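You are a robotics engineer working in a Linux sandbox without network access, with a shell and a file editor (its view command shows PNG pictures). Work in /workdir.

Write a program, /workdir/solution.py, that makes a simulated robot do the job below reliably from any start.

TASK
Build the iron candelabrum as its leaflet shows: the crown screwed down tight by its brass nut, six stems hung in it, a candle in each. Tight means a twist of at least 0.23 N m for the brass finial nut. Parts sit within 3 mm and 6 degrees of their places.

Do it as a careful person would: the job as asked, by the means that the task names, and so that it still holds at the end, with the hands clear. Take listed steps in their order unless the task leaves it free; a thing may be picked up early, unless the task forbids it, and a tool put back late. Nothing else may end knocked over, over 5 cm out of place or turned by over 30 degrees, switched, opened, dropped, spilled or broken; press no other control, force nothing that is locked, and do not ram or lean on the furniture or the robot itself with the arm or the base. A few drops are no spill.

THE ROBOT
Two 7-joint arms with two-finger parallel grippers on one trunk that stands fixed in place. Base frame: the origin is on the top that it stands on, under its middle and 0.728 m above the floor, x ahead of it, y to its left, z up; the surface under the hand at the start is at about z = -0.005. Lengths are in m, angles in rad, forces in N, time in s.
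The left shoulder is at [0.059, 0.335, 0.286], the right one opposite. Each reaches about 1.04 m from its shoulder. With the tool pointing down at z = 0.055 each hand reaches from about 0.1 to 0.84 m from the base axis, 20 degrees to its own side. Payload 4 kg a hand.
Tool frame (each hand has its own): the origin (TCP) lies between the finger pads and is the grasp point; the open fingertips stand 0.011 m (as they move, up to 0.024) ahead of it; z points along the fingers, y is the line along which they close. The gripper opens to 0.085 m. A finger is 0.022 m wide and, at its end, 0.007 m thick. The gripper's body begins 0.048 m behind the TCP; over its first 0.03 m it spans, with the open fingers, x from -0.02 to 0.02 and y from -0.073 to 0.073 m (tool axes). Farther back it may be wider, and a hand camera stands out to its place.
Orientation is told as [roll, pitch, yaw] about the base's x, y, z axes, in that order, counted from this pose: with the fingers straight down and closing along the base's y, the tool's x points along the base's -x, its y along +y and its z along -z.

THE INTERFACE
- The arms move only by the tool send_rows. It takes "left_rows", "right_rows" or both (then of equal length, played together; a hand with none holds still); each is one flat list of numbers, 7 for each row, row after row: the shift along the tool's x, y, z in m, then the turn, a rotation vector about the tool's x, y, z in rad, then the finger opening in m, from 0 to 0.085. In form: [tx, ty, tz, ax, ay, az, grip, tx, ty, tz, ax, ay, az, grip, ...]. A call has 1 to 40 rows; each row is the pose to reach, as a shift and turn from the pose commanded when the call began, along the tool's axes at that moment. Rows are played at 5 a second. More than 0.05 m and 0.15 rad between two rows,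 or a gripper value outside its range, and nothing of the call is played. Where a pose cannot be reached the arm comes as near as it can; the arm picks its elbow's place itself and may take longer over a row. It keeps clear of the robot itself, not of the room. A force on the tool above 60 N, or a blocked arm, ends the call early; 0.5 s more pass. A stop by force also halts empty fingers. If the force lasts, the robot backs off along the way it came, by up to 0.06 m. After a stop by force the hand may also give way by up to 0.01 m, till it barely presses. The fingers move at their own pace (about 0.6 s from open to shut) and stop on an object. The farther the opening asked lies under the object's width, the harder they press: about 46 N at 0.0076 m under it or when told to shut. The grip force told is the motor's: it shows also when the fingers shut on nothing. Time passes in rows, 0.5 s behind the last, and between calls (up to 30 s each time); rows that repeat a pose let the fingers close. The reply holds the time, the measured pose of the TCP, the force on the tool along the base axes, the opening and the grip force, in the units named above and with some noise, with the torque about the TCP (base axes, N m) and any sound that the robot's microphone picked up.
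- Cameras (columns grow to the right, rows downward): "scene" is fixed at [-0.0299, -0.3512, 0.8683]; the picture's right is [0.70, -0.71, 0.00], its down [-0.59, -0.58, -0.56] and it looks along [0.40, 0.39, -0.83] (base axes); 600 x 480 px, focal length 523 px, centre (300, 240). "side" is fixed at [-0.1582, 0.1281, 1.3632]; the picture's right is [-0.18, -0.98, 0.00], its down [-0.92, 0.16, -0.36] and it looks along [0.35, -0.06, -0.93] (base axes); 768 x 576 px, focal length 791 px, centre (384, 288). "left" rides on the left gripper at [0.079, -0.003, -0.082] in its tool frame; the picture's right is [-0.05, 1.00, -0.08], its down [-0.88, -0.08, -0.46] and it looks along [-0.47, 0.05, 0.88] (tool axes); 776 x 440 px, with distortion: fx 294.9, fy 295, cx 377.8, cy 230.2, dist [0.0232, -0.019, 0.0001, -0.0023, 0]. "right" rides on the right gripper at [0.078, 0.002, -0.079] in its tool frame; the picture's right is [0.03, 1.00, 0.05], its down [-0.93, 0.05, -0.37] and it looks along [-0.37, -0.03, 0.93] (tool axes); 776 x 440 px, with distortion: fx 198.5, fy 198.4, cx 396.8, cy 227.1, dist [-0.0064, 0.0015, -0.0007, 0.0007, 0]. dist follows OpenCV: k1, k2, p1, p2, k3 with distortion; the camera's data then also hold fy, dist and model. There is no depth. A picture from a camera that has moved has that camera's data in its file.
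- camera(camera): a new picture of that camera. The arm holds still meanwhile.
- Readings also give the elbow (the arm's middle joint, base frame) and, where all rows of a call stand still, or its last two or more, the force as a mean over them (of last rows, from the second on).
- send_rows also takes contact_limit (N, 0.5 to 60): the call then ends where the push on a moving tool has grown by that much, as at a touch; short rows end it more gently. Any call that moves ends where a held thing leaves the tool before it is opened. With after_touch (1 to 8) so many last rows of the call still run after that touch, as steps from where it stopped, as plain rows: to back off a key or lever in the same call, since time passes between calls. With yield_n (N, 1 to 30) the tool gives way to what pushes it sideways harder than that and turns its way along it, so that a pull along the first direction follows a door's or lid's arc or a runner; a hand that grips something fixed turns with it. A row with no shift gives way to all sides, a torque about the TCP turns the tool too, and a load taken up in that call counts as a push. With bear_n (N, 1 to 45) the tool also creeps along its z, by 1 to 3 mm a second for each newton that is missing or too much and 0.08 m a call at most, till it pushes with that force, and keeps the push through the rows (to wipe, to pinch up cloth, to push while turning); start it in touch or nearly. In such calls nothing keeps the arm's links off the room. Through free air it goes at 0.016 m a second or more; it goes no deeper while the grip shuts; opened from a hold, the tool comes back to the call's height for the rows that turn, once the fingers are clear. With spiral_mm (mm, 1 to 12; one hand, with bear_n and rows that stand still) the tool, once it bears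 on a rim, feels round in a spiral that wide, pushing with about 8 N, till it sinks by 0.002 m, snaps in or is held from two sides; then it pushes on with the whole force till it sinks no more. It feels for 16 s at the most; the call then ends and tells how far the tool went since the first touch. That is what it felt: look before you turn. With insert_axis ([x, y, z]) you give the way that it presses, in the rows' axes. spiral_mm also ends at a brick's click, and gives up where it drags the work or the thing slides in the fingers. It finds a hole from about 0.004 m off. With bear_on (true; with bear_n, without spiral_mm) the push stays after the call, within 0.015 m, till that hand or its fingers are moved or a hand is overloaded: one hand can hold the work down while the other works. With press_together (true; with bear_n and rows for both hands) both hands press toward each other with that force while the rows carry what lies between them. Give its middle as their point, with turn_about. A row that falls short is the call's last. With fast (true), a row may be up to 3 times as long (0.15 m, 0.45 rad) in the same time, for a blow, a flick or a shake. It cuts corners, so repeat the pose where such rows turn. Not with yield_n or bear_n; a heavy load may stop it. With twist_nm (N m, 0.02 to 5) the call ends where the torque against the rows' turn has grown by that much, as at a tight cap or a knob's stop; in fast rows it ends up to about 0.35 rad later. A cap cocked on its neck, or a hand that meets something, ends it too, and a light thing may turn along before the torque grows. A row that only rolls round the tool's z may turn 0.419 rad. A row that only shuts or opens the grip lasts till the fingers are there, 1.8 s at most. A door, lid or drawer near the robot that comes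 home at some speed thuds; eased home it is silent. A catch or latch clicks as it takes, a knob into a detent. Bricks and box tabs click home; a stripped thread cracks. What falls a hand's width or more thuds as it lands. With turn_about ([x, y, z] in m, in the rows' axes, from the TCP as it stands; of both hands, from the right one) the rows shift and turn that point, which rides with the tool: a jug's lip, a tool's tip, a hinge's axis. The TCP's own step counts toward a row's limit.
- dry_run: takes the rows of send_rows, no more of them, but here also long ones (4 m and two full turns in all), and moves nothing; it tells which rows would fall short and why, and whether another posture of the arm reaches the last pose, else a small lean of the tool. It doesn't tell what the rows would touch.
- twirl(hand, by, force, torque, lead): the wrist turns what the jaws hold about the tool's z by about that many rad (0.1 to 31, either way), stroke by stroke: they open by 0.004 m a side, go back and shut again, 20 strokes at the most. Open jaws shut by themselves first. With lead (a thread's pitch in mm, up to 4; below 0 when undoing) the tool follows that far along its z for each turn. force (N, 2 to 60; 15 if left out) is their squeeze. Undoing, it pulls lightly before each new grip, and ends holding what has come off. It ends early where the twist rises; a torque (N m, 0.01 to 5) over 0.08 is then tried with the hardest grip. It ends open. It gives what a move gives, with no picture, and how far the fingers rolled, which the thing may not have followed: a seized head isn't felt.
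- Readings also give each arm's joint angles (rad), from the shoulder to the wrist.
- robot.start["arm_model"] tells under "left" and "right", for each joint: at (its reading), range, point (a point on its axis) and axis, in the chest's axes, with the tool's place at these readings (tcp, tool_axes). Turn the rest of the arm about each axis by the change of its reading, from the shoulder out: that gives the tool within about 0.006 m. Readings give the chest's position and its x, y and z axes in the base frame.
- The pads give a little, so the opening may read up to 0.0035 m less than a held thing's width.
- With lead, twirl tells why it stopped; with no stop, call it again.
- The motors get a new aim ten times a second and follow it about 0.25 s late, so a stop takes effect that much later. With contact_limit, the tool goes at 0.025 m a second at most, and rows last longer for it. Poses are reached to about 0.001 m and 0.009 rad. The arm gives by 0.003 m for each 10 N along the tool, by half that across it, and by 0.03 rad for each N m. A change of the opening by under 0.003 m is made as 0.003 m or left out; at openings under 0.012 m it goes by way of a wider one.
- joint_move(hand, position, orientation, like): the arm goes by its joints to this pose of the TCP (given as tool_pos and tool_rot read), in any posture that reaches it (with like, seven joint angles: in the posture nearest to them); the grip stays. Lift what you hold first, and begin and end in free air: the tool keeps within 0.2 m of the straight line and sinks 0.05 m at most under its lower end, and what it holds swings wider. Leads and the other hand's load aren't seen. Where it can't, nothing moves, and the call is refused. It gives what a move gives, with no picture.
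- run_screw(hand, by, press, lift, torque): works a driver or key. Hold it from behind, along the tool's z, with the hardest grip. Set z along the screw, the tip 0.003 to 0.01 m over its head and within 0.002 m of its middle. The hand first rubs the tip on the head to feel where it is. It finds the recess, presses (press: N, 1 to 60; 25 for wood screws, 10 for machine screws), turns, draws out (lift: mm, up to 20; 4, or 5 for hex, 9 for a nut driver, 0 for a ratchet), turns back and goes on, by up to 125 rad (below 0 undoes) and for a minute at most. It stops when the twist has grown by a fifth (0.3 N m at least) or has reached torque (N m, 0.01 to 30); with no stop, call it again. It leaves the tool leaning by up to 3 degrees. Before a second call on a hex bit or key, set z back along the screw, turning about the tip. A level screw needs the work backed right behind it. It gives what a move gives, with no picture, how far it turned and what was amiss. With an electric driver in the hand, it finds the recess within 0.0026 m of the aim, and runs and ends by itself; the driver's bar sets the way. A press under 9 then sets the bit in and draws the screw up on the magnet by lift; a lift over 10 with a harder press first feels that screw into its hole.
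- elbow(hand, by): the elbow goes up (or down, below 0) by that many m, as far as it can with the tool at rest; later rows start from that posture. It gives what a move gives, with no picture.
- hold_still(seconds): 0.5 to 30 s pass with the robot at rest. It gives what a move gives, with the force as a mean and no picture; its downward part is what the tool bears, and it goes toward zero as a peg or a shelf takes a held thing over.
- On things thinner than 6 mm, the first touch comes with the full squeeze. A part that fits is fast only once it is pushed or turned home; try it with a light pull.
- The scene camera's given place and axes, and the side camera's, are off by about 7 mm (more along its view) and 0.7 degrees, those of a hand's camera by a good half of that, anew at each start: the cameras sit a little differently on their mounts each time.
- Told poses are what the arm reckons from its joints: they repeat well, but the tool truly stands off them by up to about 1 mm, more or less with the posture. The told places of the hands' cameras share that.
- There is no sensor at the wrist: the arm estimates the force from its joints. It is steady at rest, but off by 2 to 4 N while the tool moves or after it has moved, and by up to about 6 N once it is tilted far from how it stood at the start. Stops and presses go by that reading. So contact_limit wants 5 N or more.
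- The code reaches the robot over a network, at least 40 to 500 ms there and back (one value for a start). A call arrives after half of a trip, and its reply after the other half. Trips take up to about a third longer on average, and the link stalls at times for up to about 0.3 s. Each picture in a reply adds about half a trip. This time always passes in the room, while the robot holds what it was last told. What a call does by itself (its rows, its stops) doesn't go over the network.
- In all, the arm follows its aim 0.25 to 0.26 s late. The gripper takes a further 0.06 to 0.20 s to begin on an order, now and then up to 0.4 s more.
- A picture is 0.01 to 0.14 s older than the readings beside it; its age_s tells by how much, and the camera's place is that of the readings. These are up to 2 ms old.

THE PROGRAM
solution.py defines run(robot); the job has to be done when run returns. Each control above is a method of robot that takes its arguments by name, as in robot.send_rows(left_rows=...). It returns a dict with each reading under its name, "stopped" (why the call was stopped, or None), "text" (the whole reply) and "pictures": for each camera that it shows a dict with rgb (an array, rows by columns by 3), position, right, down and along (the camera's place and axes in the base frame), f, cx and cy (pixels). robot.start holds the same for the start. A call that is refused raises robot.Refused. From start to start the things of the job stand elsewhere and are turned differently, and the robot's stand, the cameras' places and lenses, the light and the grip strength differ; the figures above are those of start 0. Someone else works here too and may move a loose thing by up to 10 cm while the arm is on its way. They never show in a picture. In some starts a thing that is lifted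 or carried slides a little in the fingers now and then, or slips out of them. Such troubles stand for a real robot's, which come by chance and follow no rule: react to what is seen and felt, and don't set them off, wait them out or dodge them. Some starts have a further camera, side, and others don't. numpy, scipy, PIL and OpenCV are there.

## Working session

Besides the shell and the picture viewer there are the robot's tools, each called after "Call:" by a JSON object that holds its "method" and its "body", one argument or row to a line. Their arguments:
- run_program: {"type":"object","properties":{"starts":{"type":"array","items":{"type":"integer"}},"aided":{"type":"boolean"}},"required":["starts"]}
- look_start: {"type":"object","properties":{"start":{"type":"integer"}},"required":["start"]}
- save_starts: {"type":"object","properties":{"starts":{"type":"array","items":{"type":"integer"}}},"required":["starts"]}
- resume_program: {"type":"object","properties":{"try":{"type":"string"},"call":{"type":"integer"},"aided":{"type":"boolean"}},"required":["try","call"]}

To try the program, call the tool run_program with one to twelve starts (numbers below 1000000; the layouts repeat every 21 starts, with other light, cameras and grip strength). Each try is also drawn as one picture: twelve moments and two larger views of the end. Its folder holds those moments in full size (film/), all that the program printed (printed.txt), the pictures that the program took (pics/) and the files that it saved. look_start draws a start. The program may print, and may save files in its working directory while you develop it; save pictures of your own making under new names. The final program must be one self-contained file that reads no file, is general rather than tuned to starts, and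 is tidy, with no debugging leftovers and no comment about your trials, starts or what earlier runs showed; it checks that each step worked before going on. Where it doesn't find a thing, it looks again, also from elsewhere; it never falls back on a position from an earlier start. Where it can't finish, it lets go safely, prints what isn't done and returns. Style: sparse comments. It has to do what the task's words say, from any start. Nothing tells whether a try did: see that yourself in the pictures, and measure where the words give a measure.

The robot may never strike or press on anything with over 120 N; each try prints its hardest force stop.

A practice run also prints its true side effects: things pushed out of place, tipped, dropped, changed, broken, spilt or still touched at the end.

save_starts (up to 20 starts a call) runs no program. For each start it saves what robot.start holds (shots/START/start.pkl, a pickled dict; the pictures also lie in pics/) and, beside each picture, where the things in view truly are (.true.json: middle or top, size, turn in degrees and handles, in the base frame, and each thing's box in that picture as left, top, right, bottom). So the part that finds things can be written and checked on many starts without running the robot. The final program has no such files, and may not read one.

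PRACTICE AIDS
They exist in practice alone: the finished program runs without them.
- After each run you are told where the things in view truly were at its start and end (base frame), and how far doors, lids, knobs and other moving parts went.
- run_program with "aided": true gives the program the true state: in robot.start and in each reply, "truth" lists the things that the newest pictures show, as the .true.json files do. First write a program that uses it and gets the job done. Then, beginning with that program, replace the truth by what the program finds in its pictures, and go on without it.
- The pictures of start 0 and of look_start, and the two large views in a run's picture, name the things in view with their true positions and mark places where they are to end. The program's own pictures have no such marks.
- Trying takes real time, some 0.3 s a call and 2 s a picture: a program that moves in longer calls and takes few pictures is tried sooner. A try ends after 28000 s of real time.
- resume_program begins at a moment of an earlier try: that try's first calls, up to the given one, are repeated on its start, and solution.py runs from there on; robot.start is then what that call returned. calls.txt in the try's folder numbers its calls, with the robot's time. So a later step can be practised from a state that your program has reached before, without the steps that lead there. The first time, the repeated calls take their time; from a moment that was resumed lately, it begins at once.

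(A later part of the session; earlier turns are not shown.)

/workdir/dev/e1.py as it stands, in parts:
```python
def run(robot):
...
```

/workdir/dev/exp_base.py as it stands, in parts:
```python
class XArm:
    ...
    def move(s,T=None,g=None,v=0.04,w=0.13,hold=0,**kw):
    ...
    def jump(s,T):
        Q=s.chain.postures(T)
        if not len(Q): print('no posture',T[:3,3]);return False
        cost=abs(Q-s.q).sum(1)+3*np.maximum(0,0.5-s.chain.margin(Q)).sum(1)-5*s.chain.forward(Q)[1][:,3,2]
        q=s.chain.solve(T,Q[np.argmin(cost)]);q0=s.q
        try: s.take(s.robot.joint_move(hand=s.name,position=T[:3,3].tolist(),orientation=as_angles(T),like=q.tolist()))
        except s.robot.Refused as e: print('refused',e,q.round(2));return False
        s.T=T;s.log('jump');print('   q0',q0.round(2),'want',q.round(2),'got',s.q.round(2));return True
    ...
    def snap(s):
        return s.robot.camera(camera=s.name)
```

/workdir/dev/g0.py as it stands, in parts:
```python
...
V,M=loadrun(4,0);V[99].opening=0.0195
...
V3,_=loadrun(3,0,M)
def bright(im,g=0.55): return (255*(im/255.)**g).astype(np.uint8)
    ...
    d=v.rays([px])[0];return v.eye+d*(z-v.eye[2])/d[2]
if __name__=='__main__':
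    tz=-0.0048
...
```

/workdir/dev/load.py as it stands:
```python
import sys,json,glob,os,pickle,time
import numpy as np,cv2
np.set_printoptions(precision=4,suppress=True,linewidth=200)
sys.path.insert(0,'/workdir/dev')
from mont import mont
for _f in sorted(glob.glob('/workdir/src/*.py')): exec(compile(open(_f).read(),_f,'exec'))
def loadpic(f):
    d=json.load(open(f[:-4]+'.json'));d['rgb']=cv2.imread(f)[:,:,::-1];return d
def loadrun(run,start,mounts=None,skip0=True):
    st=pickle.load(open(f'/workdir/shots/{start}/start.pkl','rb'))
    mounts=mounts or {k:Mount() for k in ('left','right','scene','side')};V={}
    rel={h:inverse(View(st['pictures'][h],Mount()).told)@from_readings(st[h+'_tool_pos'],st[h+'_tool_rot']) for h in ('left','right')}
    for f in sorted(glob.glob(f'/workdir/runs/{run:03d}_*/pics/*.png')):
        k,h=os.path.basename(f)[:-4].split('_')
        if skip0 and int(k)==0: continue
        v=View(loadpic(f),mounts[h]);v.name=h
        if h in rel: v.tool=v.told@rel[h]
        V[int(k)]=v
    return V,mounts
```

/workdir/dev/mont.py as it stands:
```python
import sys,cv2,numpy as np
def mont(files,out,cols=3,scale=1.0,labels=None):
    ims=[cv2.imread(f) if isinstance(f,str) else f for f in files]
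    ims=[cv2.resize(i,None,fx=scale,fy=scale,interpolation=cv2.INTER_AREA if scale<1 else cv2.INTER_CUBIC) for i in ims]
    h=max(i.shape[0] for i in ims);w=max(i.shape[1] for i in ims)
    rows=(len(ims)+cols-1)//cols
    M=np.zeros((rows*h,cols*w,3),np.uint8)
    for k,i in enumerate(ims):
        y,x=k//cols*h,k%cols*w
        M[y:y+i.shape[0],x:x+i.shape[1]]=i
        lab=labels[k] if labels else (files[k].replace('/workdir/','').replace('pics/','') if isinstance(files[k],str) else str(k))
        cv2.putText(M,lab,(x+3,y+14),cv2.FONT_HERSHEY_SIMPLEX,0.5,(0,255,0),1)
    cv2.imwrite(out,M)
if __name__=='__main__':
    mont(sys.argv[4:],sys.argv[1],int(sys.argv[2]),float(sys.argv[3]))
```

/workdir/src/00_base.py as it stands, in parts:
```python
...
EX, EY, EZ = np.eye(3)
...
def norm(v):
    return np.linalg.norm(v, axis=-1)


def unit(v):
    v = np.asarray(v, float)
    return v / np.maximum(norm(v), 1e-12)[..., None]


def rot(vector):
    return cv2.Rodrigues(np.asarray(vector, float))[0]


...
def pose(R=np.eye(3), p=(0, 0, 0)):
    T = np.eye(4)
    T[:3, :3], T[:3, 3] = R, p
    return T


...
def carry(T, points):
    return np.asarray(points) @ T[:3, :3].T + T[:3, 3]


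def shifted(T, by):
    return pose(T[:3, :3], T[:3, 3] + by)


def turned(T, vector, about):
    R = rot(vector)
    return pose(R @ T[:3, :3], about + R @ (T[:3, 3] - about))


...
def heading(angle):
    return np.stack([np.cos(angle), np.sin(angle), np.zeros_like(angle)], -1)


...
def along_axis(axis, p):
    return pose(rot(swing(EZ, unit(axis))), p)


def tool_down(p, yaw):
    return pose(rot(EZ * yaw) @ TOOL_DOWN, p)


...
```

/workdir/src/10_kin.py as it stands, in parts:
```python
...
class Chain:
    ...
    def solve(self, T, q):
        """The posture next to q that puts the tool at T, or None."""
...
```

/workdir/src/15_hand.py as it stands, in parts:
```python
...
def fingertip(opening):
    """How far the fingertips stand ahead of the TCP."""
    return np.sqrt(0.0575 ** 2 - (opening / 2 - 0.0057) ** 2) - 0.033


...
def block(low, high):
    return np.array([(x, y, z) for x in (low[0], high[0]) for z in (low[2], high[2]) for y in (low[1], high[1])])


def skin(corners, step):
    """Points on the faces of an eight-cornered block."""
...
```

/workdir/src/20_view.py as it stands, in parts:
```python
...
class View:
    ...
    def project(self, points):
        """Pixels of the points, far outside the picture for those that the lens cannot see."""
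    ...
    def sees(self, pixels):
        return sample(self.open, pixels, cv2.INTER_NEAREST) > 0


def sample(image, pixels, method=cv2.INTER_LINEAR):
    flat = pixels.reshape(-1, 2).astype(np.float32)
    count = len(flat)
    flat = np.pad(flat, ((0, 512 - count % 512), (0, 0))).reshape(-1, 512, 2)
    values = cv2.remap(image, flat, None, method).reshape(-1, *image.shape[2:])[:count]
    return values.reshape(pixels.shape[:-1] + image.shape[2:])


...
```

View /workdir/v/a.png

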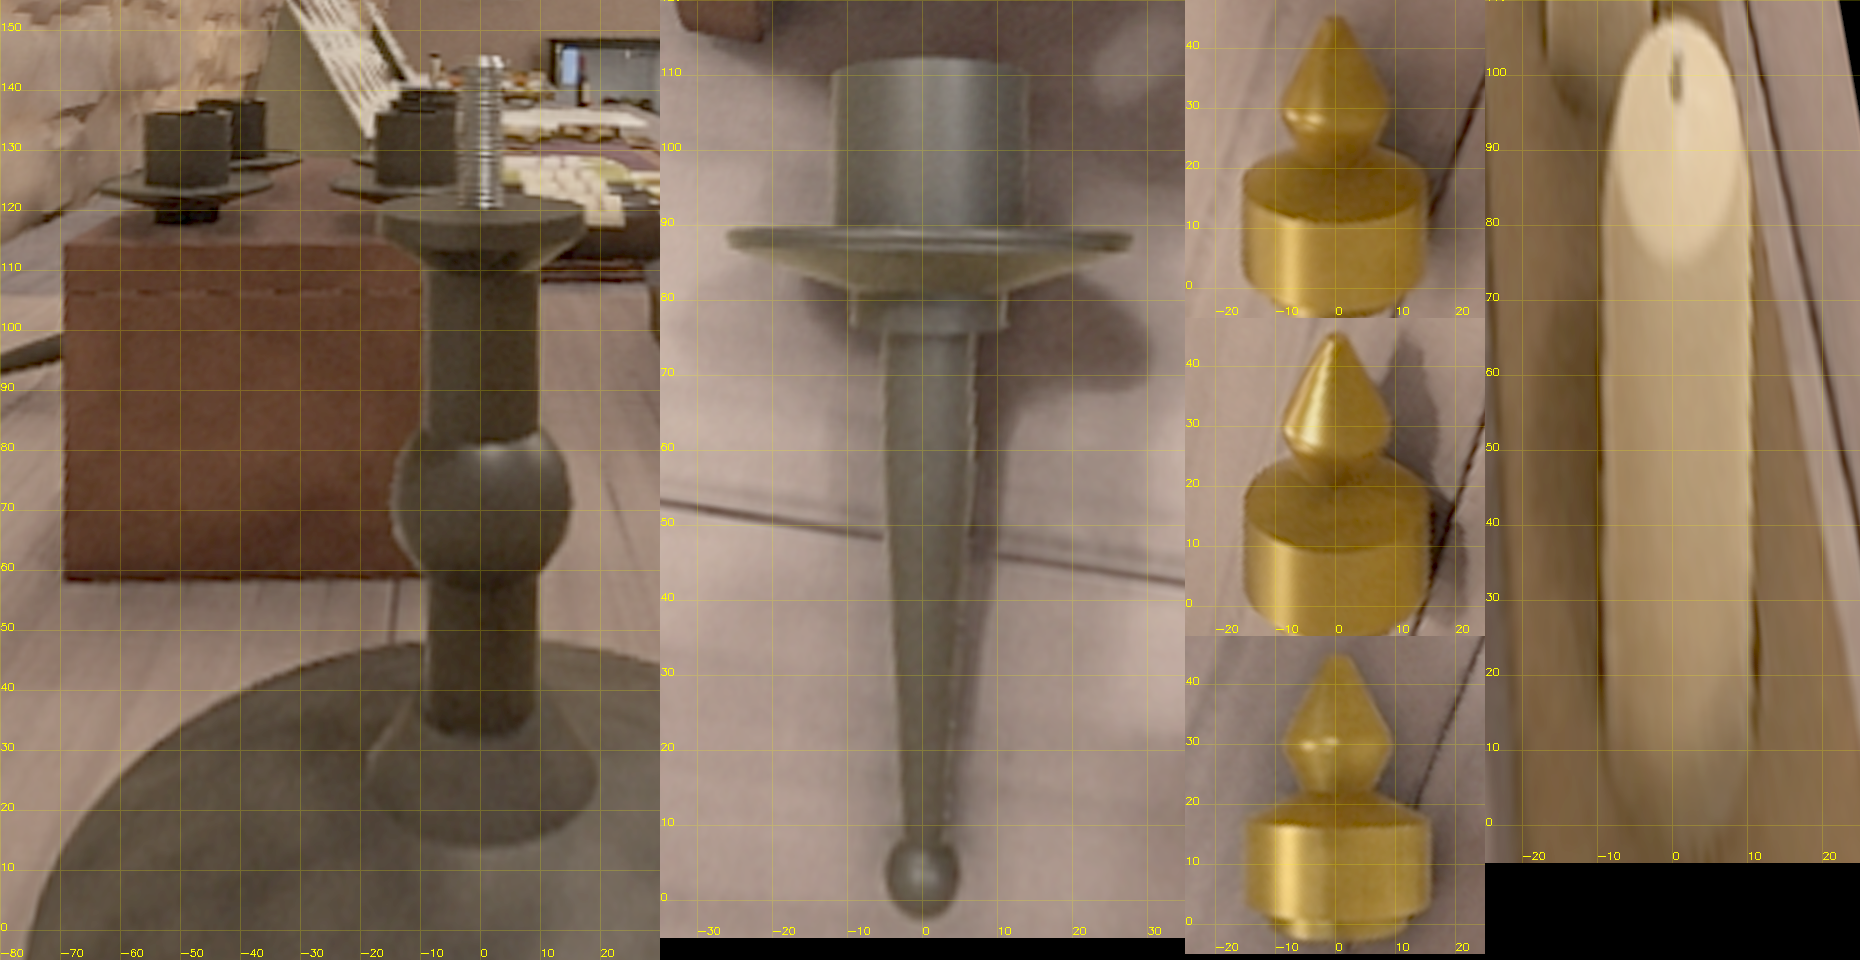

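```bash
cd /workdir; cat > src/30_shape.py <<'E'
# ---------------------------------------------------------------- shapes of the parts

class Lathe:
    """A solid of revolution; its profile runs from the bottom outward, up and inward, as (radius, height) in mm."""

    def __init__(self, profile, at=(0, 0, 0)):
        self.profile, self.at = np.array(profile, float) / 1000, np.array(at, float)
        self.a, self.b = self.profile[:-1], self.profile[1:]
        self.run = unit(self.b - self.a)
        self.out = np.c_[self.run[:, 1], -self.run[:, 0]]
        low, high = self.profile[:, 1].min(), self.profile[:, 1].max()
        self.middle = self.at + EZ * (low + high) / 2
        self.bound = norm(self.profile - (0, (low + high) / 2)).max()
        self._stations = {}

    def stations(self, step):
        if step not in self._stations:
            ring = [(i, 2 * np.pi * (k + 0.37) / n) for i, (r, _) in enumerate(self.a) if r > 0
                    for n in [int(2 * np.pi * r / step) + 1] for k in range(n)]
            line = [(i, (k + 0.5) / n) for i, length in enumerate(norm(self.b - self.a)) if abs(self.out[i, 0]) > 0.05
                    for n in [round(length / step)] for k in range(n)]
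            (i, angle), (j, share) = np.reshape(ring, (-1, 2)).T, np.reshape(line, (-1, 2)).T
            i, j, radial = i.astype(int), j.astype(int), heading(angle)
            points, before, after = (radial * v[:, :1] + EZ * v[:, 1:] for v in (self.a[i], self.out[i - 1], self.out[i]))
            convex = np.sum(self.run[i - 1] * self.out[i], 1) > 0
            self._stations[step] = (points, np.cross(EZ, radial), before, after, convex, j,
                                    self.a[j] + share[:, None] * (self.b - self.a)[j])
        return self._stations[step]

    def edges(self, eye, step):
        """Points, tangents and outward directions (zero on a crease) of the edges seen from eye."""
        eye = eye - self.at
        points, tangents, before, after, convex, j, spot = self.stations(step)
        front = [np.sum(n * (eye - points), 1) > 0 for n in (before, after)]
        rim = (front[0] != front[1]) & convex
        keep = rim | (front[0] & front[1] & (np.sum(before * after, 1) < 0.8))
        out = self.out[j]
        cosine = (spot[:, 0] - out[:, 1] * (eye[2] - spot[:, 1]) / out[:, 0]) / max(np.hypot(eye[0], eye[1]), 1e-6)
        on = np.tile(np.flatnonzero((abs(cosine) < 1) & (out[:, 0] > 0)), 2)
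        radial = heading(np.arctan2(eye[1], eye[0]) + np.arccos(cosine[on]) * np.repeat([-1, 1], len(on) // 2))
        flank = [radial * v[:, :1] + EZ * v[:, 1:] for v in (spot[on], self.run[j[on]], out[on])]
        return (np.vstack([points[keep], flank[0]]) + self.at, np.vstack([tangents[keep], flank[1]]),
                np.vstack([(unit(before + after) * rim[:, None])[keep], flank[2]]))

    def hides(self, points, eye):
        hidden = np.zeros(len(points), bool)
        d, p = unit(eye - points), points - self.middle
        near = np.sum(p * p, 1) - np.minimum(np.sum(p * d, 1), 0) ** 2 < (self.bound + 1e-4) ** 2
        if not near.any():
            return hidden
        (px, py, pz), (dx, dy, dz) = (points[near] - self.at).T[:, :, None], d[near].T[:, :, None]
        nr, nz = self.out.T
        level, slope = np.sum(self.out * self.a, 1) - nz * pz, -nz * dz
        a = nr ** 2 * (dx * dx + dy * dy) - slope ** 2 + 1e-12
        b = nr ** 2 * (px * dx + py * dy) - level * slope
        gap = b * b - a * (nr ** 2 * (px * px + py * py) - level ** 2)
        t = (-b + np.sqrt(np.maximum(gap, 0)) * np.array([-1, 1])[:, None, None]) / a
        r, z = np.hypot(px + t * dx, py + t * dy) - self.a[:, 0], pz + t * dz - self.a[:, 1]
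        along = r * self.run[:, 0] + z * self.run[:, 1]
        hidden[near] = ((t > 0.001) & (abs(r * nr + z * nz) < 1e-6) & (along > 0)
                        & (along < norm(self.b - self.a))).any(axis=(0, 2))
        return hidden

    def surface(self, step):
        rings = np.vstack([np.linspace(a, b, int(norm(b - a) / step) + 1, endpoint=False) for a, b in zip(self.a, self.b)])
        return self.at + np.vstack([r * heading(np.linspace(0, 2 * np.pi, int(2 * np.pi * r / step) + 1, endpoint=False))
                                    + z * EZ for r, z in rings])


class Bar:
    """A box between two corners (mm), turned about z."""

    def __init__(self, low, high, yaw=0.0):
        self.low, self.high, self.R = np.array(low) / 1000, np.array(high) / 1000, rot(EZ * yaw)
        self._stations = {}

    def edges(self, eye, step):
        if step not in self._stations:
            rows, half, axes = [], (self.high - self.low) / 2, np.eye(3)
            for k, s, t in itertools.product(range(3), (-1, 1), (-1, 1)):
                m, n, count = s * axes[k - 1], t * axes[k - 2], round(2 * half[k] / step)
                rows += [(self.low + half * (1 + m + n + axes[k] * ((2 * i + 1) / count - 1)), axes[k], m, n)
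                         for i in range(count)]
            self._stations[step] = np.moveaxis(np.reshape(rows, (-1, 4, 3)) @ self.R.T, 1, 0)
        points, tangents, before, after = self._stations[step]
        front = [np.sum(n * (eye - points), 1) > 0 for n in (before, after)]
        keep = front[0] | front[1]
        return points[keep], tangents[keep], (unit(before + after) * (front[0] != front[1])[:, None])[keep]

    def hides(self, points, eye):
        p, d = points @ self.R, unit(eye - points) @ self.R + 1e-12
        a, b = (self.low - p) / d, (self.high - p) / d
        return np.maximum(np.minimum(a, b).max(axis=1), 0) + 0.0005 < np.maximum(a, b).min(axis=1)

    def surface(self, step):
        return skin(block(self.low, self.high), step) @ self.R.T


class Shape:
    def __init__(self, name, solids, step):
        self.name, self.solids, self.step = name, solids, step
        self.points = np.vstack([s.surface(0.004) for s in solids])

    def hides(self, points, eye):
        return np.any([s.hides(points, eye) for s in self.solids], axis=0)

    def edges(self, eye, step):
        points, tangents, outward = (np.vstack(v) for v in zip(*(s.edges(eye, step) for s in self.solids)))
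        keep = ~self.hides(points, eye)
        return points[keep], tangents[keep], outward[keep]


@dataclass(eq=False)
class Thing:
    shape: Shape
    T: np.ndarray
    size: float
    match: float = 0.0

    @property
    def axis(self):
        return self.T[:3, 2]

    def at(self, height):
        return self.T[:3, 3] + self.axis * height * self.size

    def moved(self, T):
        return Thing(self.shape, T, self.size, self.match)

    def local(self, points):
        return (points - self.T[:3, 3]) @ self.T[:3, :3] / self.size

    def points(self):
        return carry(self.T, self.shape.points * self.size)

    def hides(self, points, eye):
        return self.shape.hides(self.local(points), self.local(eye))

    def edges(self, view, others=(), thin=1):
        """Its edges in a view: places, unit normals in the picture (outward on the outline), outline flags."""
        points, tangents, outward = self.shape.edges(self.local(view.eye), self.shape.step * thin)
        points, R = carry(self.T, points * self.size), self.T[:3, :3]
        keep = np.ones(len(points), bool)
        for other in others:
            keep &= ~other.hides(points, view.eye)
        points, tangents, outward = points[keep], tangents[keep] @ R.T, outward[keep] @ R.T
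        here, on, off = view.project(np.stack([points, points + 1e-4 * tangents, points + 1e-4 * outward]))
        normals = unit(on - here)[:, ::-1] * (1, -1)
        normals[np.sum(normals * (off - here), 1) < 0] *= -1
        return points, normals, outward.any(axis=1)


E
cat > dev/g1.py <<'E'
from g0 import *
def find_edges(view,px,nrm,reach):
    offs=np.arange(-reach-1,reach+1.01,0.5)
    tang=nrm[:,::-1]*(1,-1)
    S=sample(view.tones,px[:,None,None]+offs[None,:,None,None]*nrm[:,None,None]+np.array([-1,0,1.])[:,None]*tang[:,None,None]).mean(2)
    g=norm(S[:,2:]-S[:,:-2])/1.73;o=offs[1:-1]
    c=g/(S[:,1:-1].mean(2)*0.04+1.5)
    pk=np.zeros(g.shape,bool);pk[:,1:-1]=(g[:,1:-1]>=g[:,2:])&(g[:,1:-1]>g[:,:-2])
    sc=pk*c**2/(1+c**2)*np.exp(-(o/reach)**2)
    k=sc.argmax(1).clip(1,len(o)-2);r=np.arange(len(k))
    a,b,d=g[r,k-1],g[r,k],g[r,k+1]
    return o[k]+0.25*np.clip((d-a)/(2*b-a-d+1e-6),-1,1),(pk*c**2/(1+c**2))[r,k]
def draw(v,things,z=3,pad=15):
    E=[t.edges(v,[o for o in things if o is not t]) for t in things];px=np.vstack([v.project(e[0]) for e in E]);ol=np.concatenate([e[2] for e in E]);s=v.sees(px)
    lo=np.maximum(px[s].min(0)-pad,0).astype(int);hi=np.minimum(px[s].max(0)+pad,v.size).astype(int)
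    z=min(8,z/max(hi-lo)) if z>20 else z
    im=cv2.resize(bright(v.rgb[lo[1]:hi[1],lo[0]:hi[0],::-1]),None,fx=z,fy=z,interpolation=cv2.INTER_CUBIC)
    for p,o in zip((px[s]-lo+.5)*z-.5,ol[s]): cv2.circle(im,tuple(np.round(p).astype(int)),1,(0,255,0) if o else (0,0,255),-1)
    return im
def ball(r,z,a0,a1,n): return [(r*np.cos(a),z+r*np.sin(a)) for a in np.radians(np.linspace(a0,a1,n))]
def fitgeo(make,p,views,fixed=(),its=(4,3,2,2,1.5,1.5,1.5),occ=()):
    names=[k for k in p if k not in fixed];p0=dict(p)
    for reach in its:
        A,B=[],[];th=make(p);alts=[make({**p,k:p[k]+0.05}) for k in names]
        for v in views:
          for n,t in enumerate(th):
            P,N,_=t.edges(v,[o for o in th if o is not t]+list(occ));px=v.project(P);s=v.sees(px)
            if s.sum()<10: continue
            P,N,px=P[s],N[s],px[s];off,w=find_edges(v,px,N,reach);w=np.sqrt(w/(1+(off/(reach*.3))**2))
            J=[]
            for al in alts:
                a=al[n];Q=carry(a.T,np.vstack([s.edges(a.local(v.eye),a.shape.step)[0] for s in a.shape.solids]));d,i=spatial.cKDTree(Q).query(P)
                J.append(np.sum((v.project(Q[i])-px)*N,1)/0.05*(d<0.0003))
            A.append(np.array(J).T*w[:,None]);B.append(off*w)
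        A=np.vstack(A);B=np.concatenate(B)
        dx=np.linalg.solve(A.T@A+np.eye(len(names))*2,A.T@B+np.array([p0[k]-p[k] for k in names])*.5)
        for k,d in zip(names,dx): p[k]+=d
    print('rms',B.std().round(3),{k:round(float(x),2) for k,x in p.items()});return make(p)
def PT(p,s=''): return along_axis(heading(p['az'+s]/57.3)*np.sin(p['ti'+s]/57.3)+EZ*np.cos(p['ti'+s]/57.3),np.array([p[k+s] for k in 'xyz'])/1000)
def foot(p): return [Thing(Shape('f',[Lathe([(0,0),(p['R'],0),(p['R'],p['h']),(p['r1'],p['h1']),(p['c'],p['h2'])]+ball(p['b'],p['hb'],-49,49,6)+[(p['c'],p['h3']),(p['k'],p['h4']),(p['k'],p['h5']),(p['s'],p['h5']),(p['s'],p['H']),(0,p['H'])])],.002),PT(p),1)]
def stemshape(p): return Shape('s',[Lathe([(0,0)]+ball(p['b'],p['b'],-60,50,5)+[(p['s'],p['hs']),(p['s'],p['h1']),(p['k'],p['h1']),(p['k'],p['h2']),(p['R'],p['h3']),(p['R'],p['h4']),(p['c'],p['h5']),(p['c'],p['H']),(p['i'],p['H']),(p['i'],p['fl']),(0,p['fl'])])],.002)
def stem(p): return [Thing(stemshape(p),PT(p),1)]
def nut(p): return [Thing(Shape('n',[Lathe([(0,0),(p['a'],0),(p['a'],p['h0']),(p['R'],p['h0']),(p['R'],p['h1']),(p['n'],p['h2']),(p['b'],p['h3']),(p['b'],p['h4']),(1,p['H']),(0,p['H'])])],.0015),PT(p),1)]
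def crown(p):
    S=[Lathe([(p['Ri'],p['r0']),(p['Ro'],p['r0']),(p['Ro'],p['H']),(p['Ri'],p['H']),(p['Ri'],p['r0'])]),Lathe([(p['hi'],p['h0']),(p['ho'],p['h0']),(p['ho'],p['hh']),(p['hi'],p['hh']),(p['hi'],p['h0'])])]
    for k in range(6):
        S+=[Lathe([(p['ei'],p['e0']),(p['eo'],p['e0']),(p['eo'],p['eh']),(p['ei'],p['eh']),(p['ei'],p['e0'])],heading(k*np.pi/3)*p['E']/1000),Bar((p['ho']-1,-p['w'],p['s0']),(p['E']-p['eo']+1,p['w'],p['s1']),k*np.pi/3)]
    return [Thing(Shape('c',S,.004),pose(rot(EZ*p['az']/57.3),np.array([p[k] for k in 'xyz'])/1000),1)]
def candles(p):
    S=Shape('c',[Lathe([(0,0),(p['R'],0),(p['R'],p['h']),(p['t'],p['H']),(0,p['H'])])],.002)
    return [Thing(S,pose(p=np.array([p['x'],p['y'],1.])/1000+heading(p['az']/57.3)*p['d']*k/1000),1) for k in range(6)]+[Thing(Shape('s',[Bar((-p['e'],-p['w'],0),(5*p['d']+p['e'],p['w'],p['sh']))],.006),pose(rot(EZ*p['az']/57.3),np.array([p['x'],p['y'],-4.8])/1000),1)]
if __name__=='__main__':
    ims=[]
    t=fitgeo(foot,dict(x=346,y=125,z=-4.8,az=0,ti=0,R=72.5,h=9,r1=19,h1=24,c=9.3,h2=36,b=14.5,hb=72,h3=112,k=17,h4=116,h5=120,s=3.6,H=146),[V[k] for k in (4,7,9,14,17,19,22,26,28,52)]+[V3[9]],('az','ti','z'))
    ims+=[draw(V[k],t,480) for k in (26,19)]
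    ps=dict(x=602.6,y=-127.3,z=-1.3,az=196.2,ti=76,b=4.7,s=6,hs=60,h1=76,k=10.2,h2=81,R=26,h3=87,h4=89,c=12.8,h5=88,H=111,i=10.3,fl=90)
    t=fitgeo(stem,ps,[V[k] for k in (74,76)]+[V3[33]],('H','i','fl','h5'))
    ims+=[draw(V[k],t,480) for k in (74,)]
    def rack(p):
        S=stemshape(p);F=pose(rot(EZ*p['yaw']/57.3),np.array([p['X'],p['Y'],-4.8])/1000)
        return [Thing(S,F@pose(p=np.array([a*p['d'],b*p['d'],p['Z']])/1000),1) for a,b in ((-1,-.5),(0,-.5),(1,-.5),(-1,.5),(0,.5))]+[Thing(Shape('r',[Bar((-p['L'],-p['W'],p['top']-p['th']),(p['L'],p['W'],p['top'])),Bar((-p['L'],-p['W'],0),(-p['L']+p['lg'],p['W'],p['top'])),Bar((p['L']-p['lg'],-p['W'],0),(p['L'],p['W'],p['top']))],.008),F,1)]
    pr={**ps,**dict(X=421.5,Y=-97.5,yaw=-84,d=69.5,Z=14.6,L=100,W=62,top=90.5,th=12,lg=12)}
    t=fitgeo(rack,pr,[V[k] for k in (7,19,52,57,59,62,64,67,69,79,83)]+[V3[31]],[k for k in ps if k not in ('i','c','R','h4','fl','h5')])
    ims+=[draw(V[k],t,480) for k in (67,69)]
    t=fitgeo(nut,dict(x=191,y=197.5,z=10.7,az=121,ti=90,a=11,h0=3,R=15.5,h1=17,n=4.5,h2=22,b=8.8,h3=28.5,h4=31,H=44.3),[V[k] for k in (12,17,19,31,42,45,88)],('ti',))
    ims+=[draw(V[k],t,480) for k in (88,45)]
    t=fitgeo(candles,dict(x=247,y=-3,az=-84,d=48.3,R=9.6,h=84,t=2,H=91,e=24,w=18,sh=25),[V[k] for k in (14,17,19,54,57,59,64,67,69,79,83)]+[V3[37],V3[25]])
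    ims+=[draw(V[k],t,480) for k in (67,83)]
    t=fitgeo(crown,dict(x=246,y=430,z=-4.8,az=-88,Ri=69,Ro=73,r0=0,H=27,hi=4,ho=17,h0=0,hh=10,ei=7,eo=10.5,e0=0,eh=16,E=111,w=2.5,s0=1,s1=8),[V[k] for k in (12,31,33,36,38,42,45)]+[V3[14],V3[16],V3[21]],('z',),its=(6,5,4,3,3,2,2,1.5,1.5))
    ims+=[draw(V[k],t,480) for k in (33,38,42)]
    mont(ims,'/workdir/v/a.png',4)
E
time python3 dev/g1.py
```

```text
rms 0.233 {'x': 345.64, 'y': 124.3, 'z': -4.8, 'az': 0.0, 'ti': 0.0, 'R': 72.14, 'h': 10.04, 'r1': 19.53, 'h1': 24.47, 'c': 8.95, 'h2': 36.35, 'b': 14.55, 'hb': 72.83, 'h3': 111.39, 'k': 17.3, 'h4': 116.52, 'h5': 120.36, 's': 3.78, 'H': 145.73}
rms 0.247 {'x': 604.01, 'y': -126.49, 'z': -1.03, 'az': 195.66, 'ti': 76.11, 'b': 4.92, 's': 5.74, 'hs': 60.21, 'h1': 77.64, 'k': 9.86, 'h2': 82.35, 'R': 25.87, 'h3': 87.74, 'h4': 90.11, 'c': 12.44, 'h5': 88.0, 'H': 111.0, 'i': 10.3, 'fl': 90.0}
rms 0.242 {'x': 604.01, 'y': -126.49, 'z': -1.03, 'az': 195.66, 'ti': 76.11, 'b': 4.92, 's': 5.74, 'hs': 60.21, 'h1': 77.64, 'k': 9.86, 'h2': 82.35, 'R': 25.93, 'h3': 87.74, 'h4': 89.83, 'c': 12.71, 'h5': 89.62, 'H': 111.0, 'i': 10.03, 'fl': 89.72, 'X': 420.93, 'Y': -97.57, 'yaw': -84.1, 'd': 69.6, 'Z': 14.38, 'L': 99.91, 'W': 60.07, 'top': 91.57, 'th': 11.86, 'lg': 11.47}
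rms 0.205 {'x': 190.09, 'y': 196.78, 'z': 10.7, 'az': 118.38, 'ti': 90.0, 'a': 11.45, 'h0': 3.84, 'R': 15.37, 'h1': 17.47, 'n': 5.59, 'h2': 22.12, 'b': 8.89, 'h3': 28.5, 'h4': 31.47, 'H': 45.33}
rms 0.229 {'x': 246.41, 'y': -3.65, 'az': -84.09, 'd': 48.3, 'R': 9.75, 'h': 83.15, 't': 1.22, 'H': 92.1, 'e': 24.08, 'w': 21.15, 'sh': 23.24}
rms 0.22 {'x': 245.87, 'y': 430.11, 'z': -4.8, 'az': -87.71, 'Ri': 72.25, 'Ro': 72.35, 'r0': -0.22, 'H': 26.82, 'hi': 4.26, 'ho': 17.36, 'h0': -0.25, 'hh': 11.39, 'ei': 6.37, 'eo': 10.03, 'e0': -0.18, 'eh': 15.26, 'E': 111.13, 'w': 2.25, 's0': 0.11, 's1': 6.4}
real	0m16.240s
user	0m15.574s
sys	0m0.413s
```

View /workdir/v/a.png

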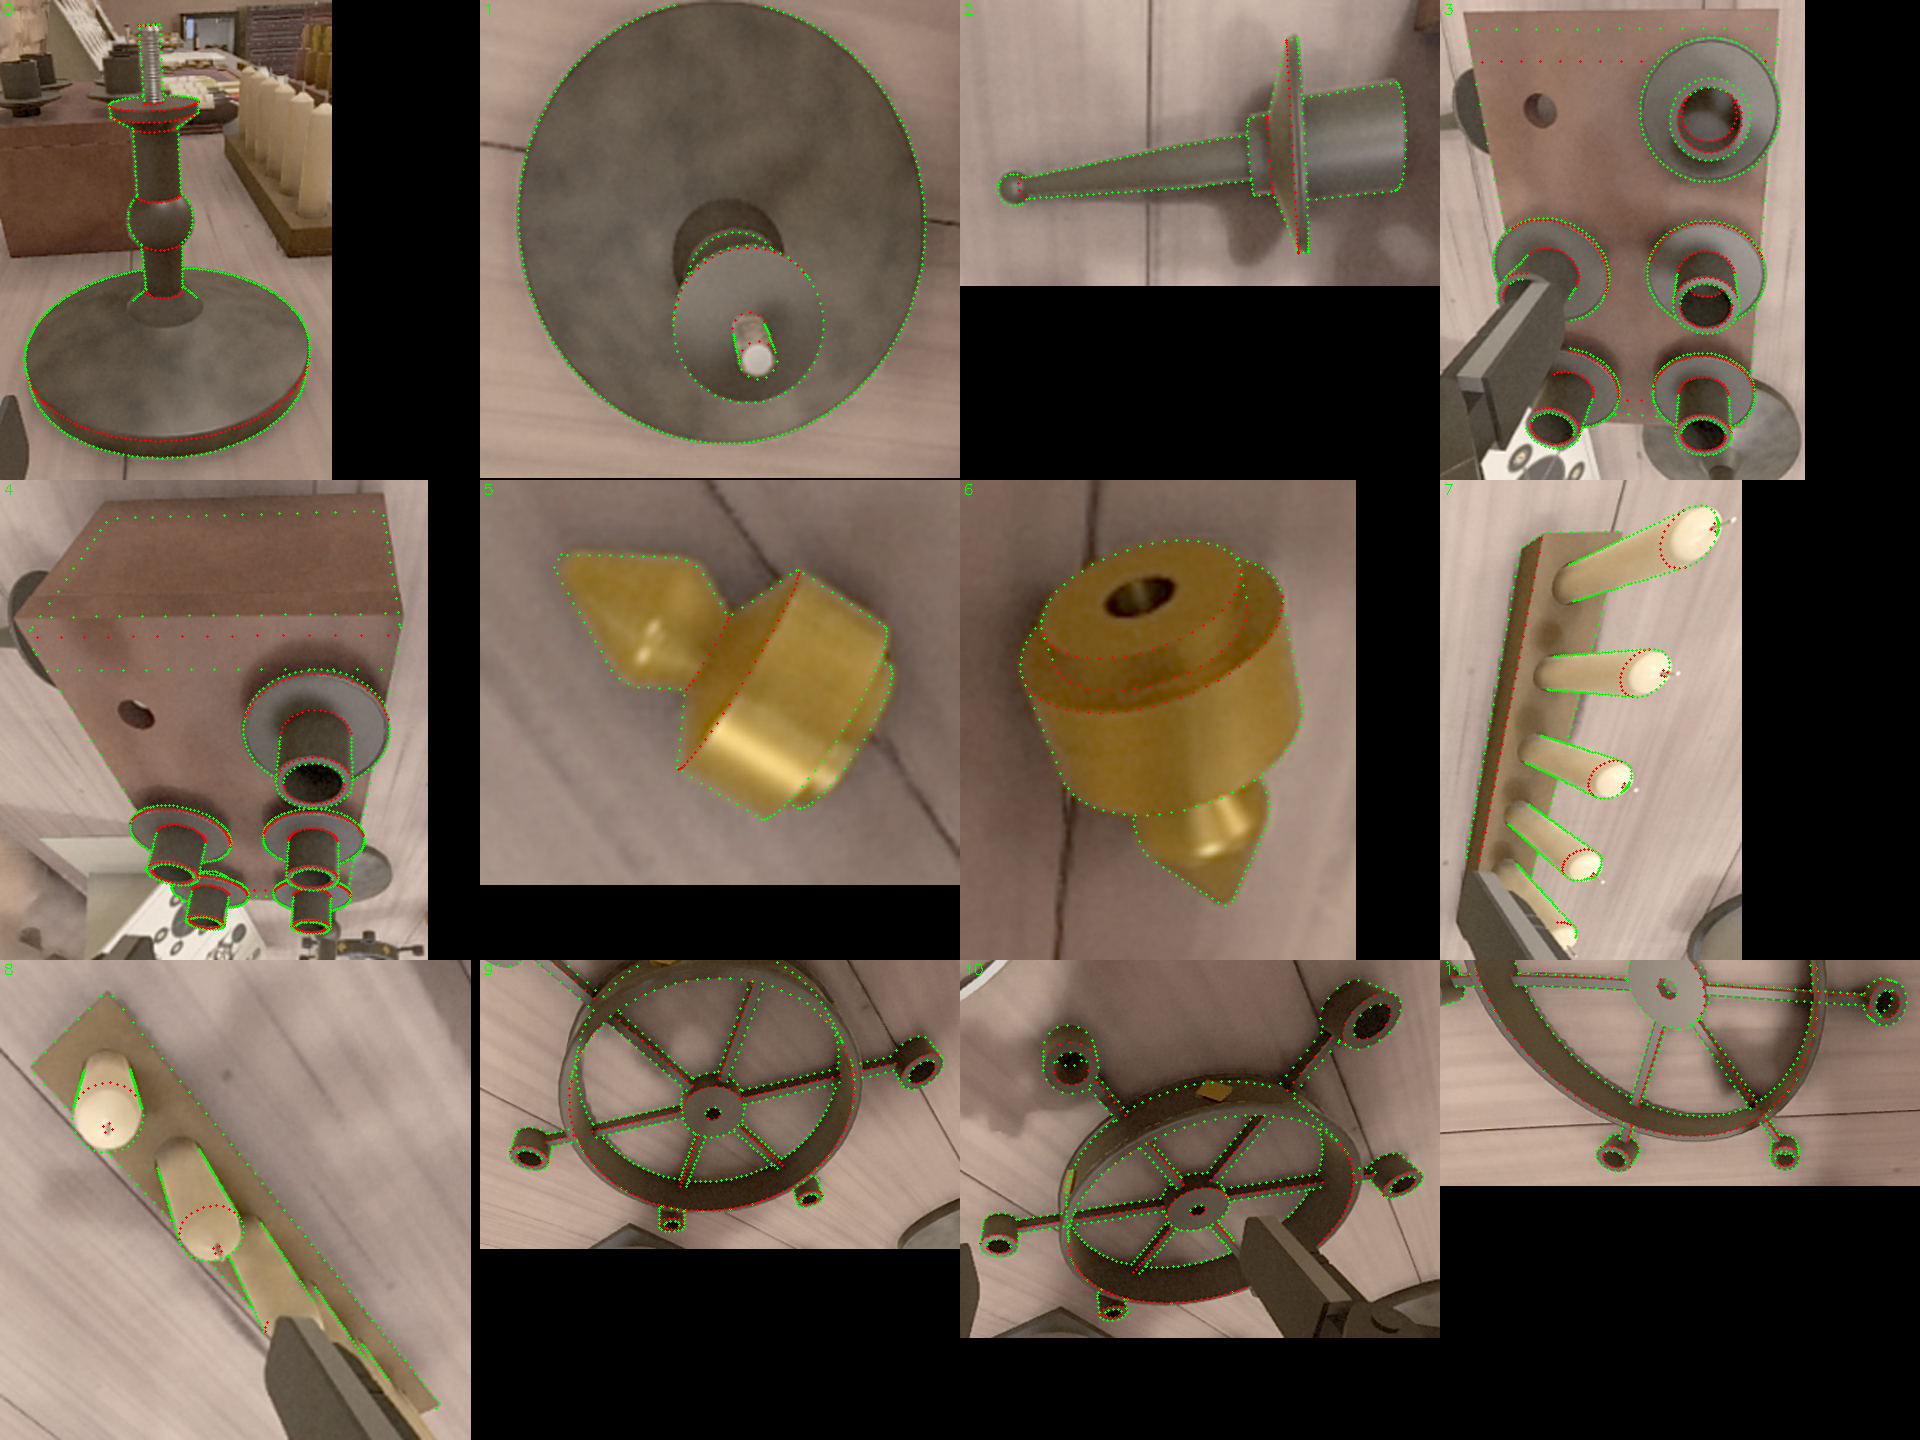

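```bash
cd /workdir; sed -i 's/Ri=69,Ro=73/Ri=72.3,Ro=76/; s/L=100,W=62/L=104.5,W=60/; s/az=121,ti=90/az=118.5,ti=90/' dev/g1.py; python3 dev/g1.py | sed -n '3p;6p' | cut -c1-500
cat > dev/e2.py <<'E'
def run(robot):
    L=XArm(robot,'left');R=XArm(robot,'right');pi=np.pi;tz=-0.0048
    def tr(r,n):
        print('   TRUTH',[(t['centre'],t['yaw'],t['tilt']) for t in r['truth'] if n in t['name']])
    # crown by the hub
    c=np.array([.2459,.4301,tz]);yaw=np.radians(-87.7+30+90+60)
    G=tool_down(c+EZ*(0.002+fingertip(0.046)),yaw)
    G=turned(G,G[:3,1]*0.0,c)
    yaw=np.radians(-87.7+120)
    G=turned(tool_down(c+EZ*(0.004+fingertip(0.046)),yaw+pi),np.cross(EZ,heading(yaw))*0.2,c)
    L.jump(shifted(G,EZ*.15));L.move(g=0.058,hold=2);L.move(G,v=.02,hold=2);L.snap()
    L.move(g=0.0,hold=4);L.snap()
    L.move(shifted(G,EZ*0.17),v=.02,hold=4);tr(L.snap(),'crown')
    f=np.array([.3456,.1243,tz])
    H=shifted(G,f-c+EZ*.17)
    L.jump(shifted(H,[-.03,.15,.02]));L.jump(H);L.move(shifted(H,-EZ*.019),v=.005,hold=3);tr(L.snap(),'crown');R.snap()
    L.move(shifted(H,-EZ*.052),v=.002,contact_limit=6);tr(L.snap(),'crown');R.snap()
E
cat src/00_base.py src/10_kin.py src/15_hand.py dev/exp_base.py dev/e2.py > solution.py
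```

```text
rms 0.242 {'x': 604.01, 'y': -126.49, 'z': -1.03, 'az': 195.66, 'ti': 76.11, 'b': 4.92, 's': 5.74, 'hs': 60.21, 'h1': 77.64, 'k': 9.86, 'h2': 82.35, 'R': 25.92, 'h3': 87.74, 'h4': 89.82, 'c': 12.7, 'h5': 89.61, 'H': 111.0, 'i': 10.03, 'fl': 89.73, 'X': 420.93, 'Y': -97.59, 'yaw': -84.1, 'd': 69.6, 'Z': 14.38, 'L': 106.1, 'W': 59.75, 'top': 92.07, 'th': 12.91, 'lg': 13.12}
rms 0.229 {'x': 245.87, 'y': 430.11, 'z': -4.8, 'az': -87.71, 'Ri': 72.26, 'Ro': 76.47, 'r0': -0.18, 'H': 26.65, 'hi': 4.26, 'ho': 17.36, 'h0': -0.25, 'hh': 11.39, 'ei': 6.37, 'eo': 10.03, 'e0': -0.18, 'eh': 15.26, 'E': 111.13, 'w': 2.25, 's0': 0.11, 's1': 6.4}
```

Call:
{"method": "run_program", "body": {
  "starts": [0],
  "aided": true
}}

```text
start 0: the program ran to its end; ended at 28 s after 16 calls; force stops 0; side effects: cb crown is still touched; picture: runs/005_start0/film.png
truly, at the start (base frame, m): candelabrum foot middle [0.346, 0.125, 0.068], turned 40.0 degrees; iron crown ring middle [0.246, 0.43, 0.008], turned -88.0 degrees; iron candle stem middle [0.38, -0.032, 0.065], turned -84.0 degrees; thin dinner candle middle [0.247, -0.003, 0.046], turned -84.0 degrees; iron candle stem middle [0.387, -0.101, 0.065], turned -84.0 degrees; thin dinner candle middle [0.252, -0.051, 0.046], turned -84.0 degrees; iron candle stem middle [0.394, -0.17, 0.065], turned -84.0 degrees; thin dinner candle middle [0.257, -0.099, 0.046], turned -84.0 degrees; iron candle stem middle [0.449, -0.024, 0.065], turned -84.0 degrees; thin dinner candle middle [0.262, -0.147, 0.046], turned -84.0 degrees; iron candle stem middle [0.456, -0.094, 0.065], turned -84.0 degrees; thin dinner candle middle [0.267, -0.195, 0.046], turned -84.0 degrees; iron candle stem middle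 [0.553, -0.141, 0.012], turned 133.0 degrees; thin dinner candle middle [0.272, -0.243, 0.046], turned -84.0 degrees; brass finial nut middle [0.18, 0.217, 0.01], turned 121.0 degrees; candelabrum leaflet middle [0.538, 0.282, 0.118], turned -80.0 degrees
truly, at the end (base frame, m): candelabrum foot middle [0.346, 0.125, 0.068], turned 40.0 degrees; iron crown ring middle [0.35, 0.127, 0.154], turned -87.0 degrees; iron candle stem middle [0.38, -0.032, 0.065], turned -84.0 degrees; thin dinner candle middle [0.247, -0.003, 0.046], turned -84.0 degrees; iron candle stem middle [0.387, -0.101, 0.065], turned -84.0 degrees; thin dinner candle middle [0.252, -0.051, 0.046], turned -84.0 degrees; iron candle stem middle [0.394, -0.17, 0.065], turned -84.0 degrees; thin dinner candle middle [0.257, -0.099, 0.046], turned -84.0 degrees; iron candle stem middle [0.449, -0.024, 0.065], turned -84.0 degrees; thin dinner candle middle [0.262, -0.147, 0.046], turned -84.0 degrees; iron candle stem middle [0.456, -0.094, 0.065], turned -84.0 degrees; thin dinner candle middle [0.267, -0.195, 0.046], turned -84.0 degrees; iron candle stem middle [0.553, -0.141, 0.012], turned 133.0 degrees; thin dinner candle middle [0.272, -0.243, 0.046], turned -84.0 degrees; brass finial nut middle [0.18, 0.217, 0.01], turned 121.0 degrees; candelabrum leaflet middle [0.538, 0.282, 0.118], turned -80.0 degrees
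jump left t 8.4 cmd [0.2502 0.4328 0.1705] err [-0.   0.1 -0.2] [ 0.001 -0.001 -0.   ] F [2.6, -0.7, 1.4] [0.07, 0.3, -0.02] w 0.0853 0.1  
   q0 [-0.13  0.26 -0.7   1.42  0.17  1.52  2.58] want [-0.51  0.15  0.    2.24 -0.01  0.96 -0.04] got [-0.45  0.14  0.07  2.24 -0.02  0.96 -0.02]
move left t 10.0 cmd [0.2502 0.4328 0.1705] err [ 0.1  0.1 -0.2] [ 0.001 -0.001 -0.002] F [2.8, -0.8, 1.4] [0.07, 0.31, -0.07] w 0.0583 0.0  
move left t 12.7 cmd [0.2502 0.4328 0.0205] err [ 0.1  0.1 -0. ] [ 0.001 -0.001 -0.   ] F [1.2, -1.2, 0.6] [0.07, 0.1, -0.2] w 0.0583 0.0  
move left t 15.0 cmd [0.2502 0.4328 0.0205] err [0.3 0.1 3. ] [-0.004  0.    -0.002] F [-0.2, -1.1, 8.6] [-0.39, -0.36, -0.04] w 0.0332 46.4  
move left t 18.5 cmd [0.2502 0.4328 0.1905] err [0.2 0.2 0.3] [-0.003  0.001 -0.002] F [0.9, 0.6, -6.5] [-0.2, 0.17, -0.11] w 0.0332 45.2  
   TRUTH [([0.25, 0.433, 0.175], -87.0, 0)]
jump left t 21.1 cmd [0.3199 0.277  0.2105] err [ 0.2 -0.4 -0. ] [0.001 0.002 0.001] F [-0.5, 1.0, -6.8] [-0.28, -0.13, -0.09] w 0.0332 44.7  
   q0 [-0.5   0.11  0.02  2.2  -0.01  1.04 -0.04] want [ 0.06  0.15  0.    2.07 -0.13  1.1  -0.55] got [ 0.02  0.15 -0.05  2.06 -0.12  1.1  -0.57]
jump left t 23.0 cmd [0.3499 0.127  0.1905] err [ 0.3 -0.5 -0.2] [0.003 0.003 0.001] F [1.1, 0.5, -6.5] [-0.21, 0.06, -0.12] w 0.0332 45.2  
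   q0 [ 0.02  0.15 -0.05  2.06 -0.12  1.1  -0.57] want [ 0.46  0.32  0.    1.91 -0.2   1.03 -0.91] got [ 0.45  0.32 -0.01  1.9  -0.2   1.03 -0.92]
move left t 25.1 cmd [0.3499 0.127  0.1715] err [-0.   0.1 -0.1] [0.001 0.002 0.001] F [0.8, -0.1, -5.3] [-0.1, 0.01, -0.14] w 0.0332 44.6  
   TRUTH [([0.351, 0.128, 0.156], -87.0, 0)]
move left t 27.0 cmd [0.3499 0.127  0.1385] err [-0.3  0.1 31.1] [0.003 0.003 0.001] F [1.3, 0.0, -4.9] [-0.03, 0.1, -0.12] w 0.0332 45.2 stopped in row 4 (left hand): the force on the tool changed by as much as was asked; the commanded pose now lies on the row's line, as far along as the tool got ["stopped in row 4 (left hand): the force on the tool changed by as much as was asked; the commanded pose now lies on the row's line, as far along as the tool got"]
   TRUTH [([0.35, 0.127, 0.154], -87.0, 0)]
```

```bash
cd /workdir; cat > dev/show.py <<'E'
import sys,glob,cv2,numpy as np
from mont import mont
run=int(sys.argv[1]);cols=int(sys.argv[2]);sc=float(sys.argv[3])
F=sorted(glob.glob(f'/workdir/runs/{run:03d}_*/pics/*.png'),key=lambda f:int(f.split('/')[-1].split('_')[0]))
F=[f for f in F if '/000_' not in f]
if len(sys.argv)>4: F=eval('F['+sys.argv[4]+']') if ':' in sys.argv[4] else [F[int(i)] for i in sys.argv[4].split(',')]
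ims=[(255*(cv2.imread(f)/255.)**.65).astype(np.uint8) for f in F]
if len(sys.argv)>5:
    x0,x1,y0,y1=map(int,sys.argv[5].split(','));ims=[i[y0:y1,x0:x1] for i in ims]
mont(ims,'/workdir/v/a.png',cols,sc,[f.split('/')[-1][:-4] for f in F])
E
python3 dev/show.py 5 2 1 0,1,2,3
```

```text
(no output)
```

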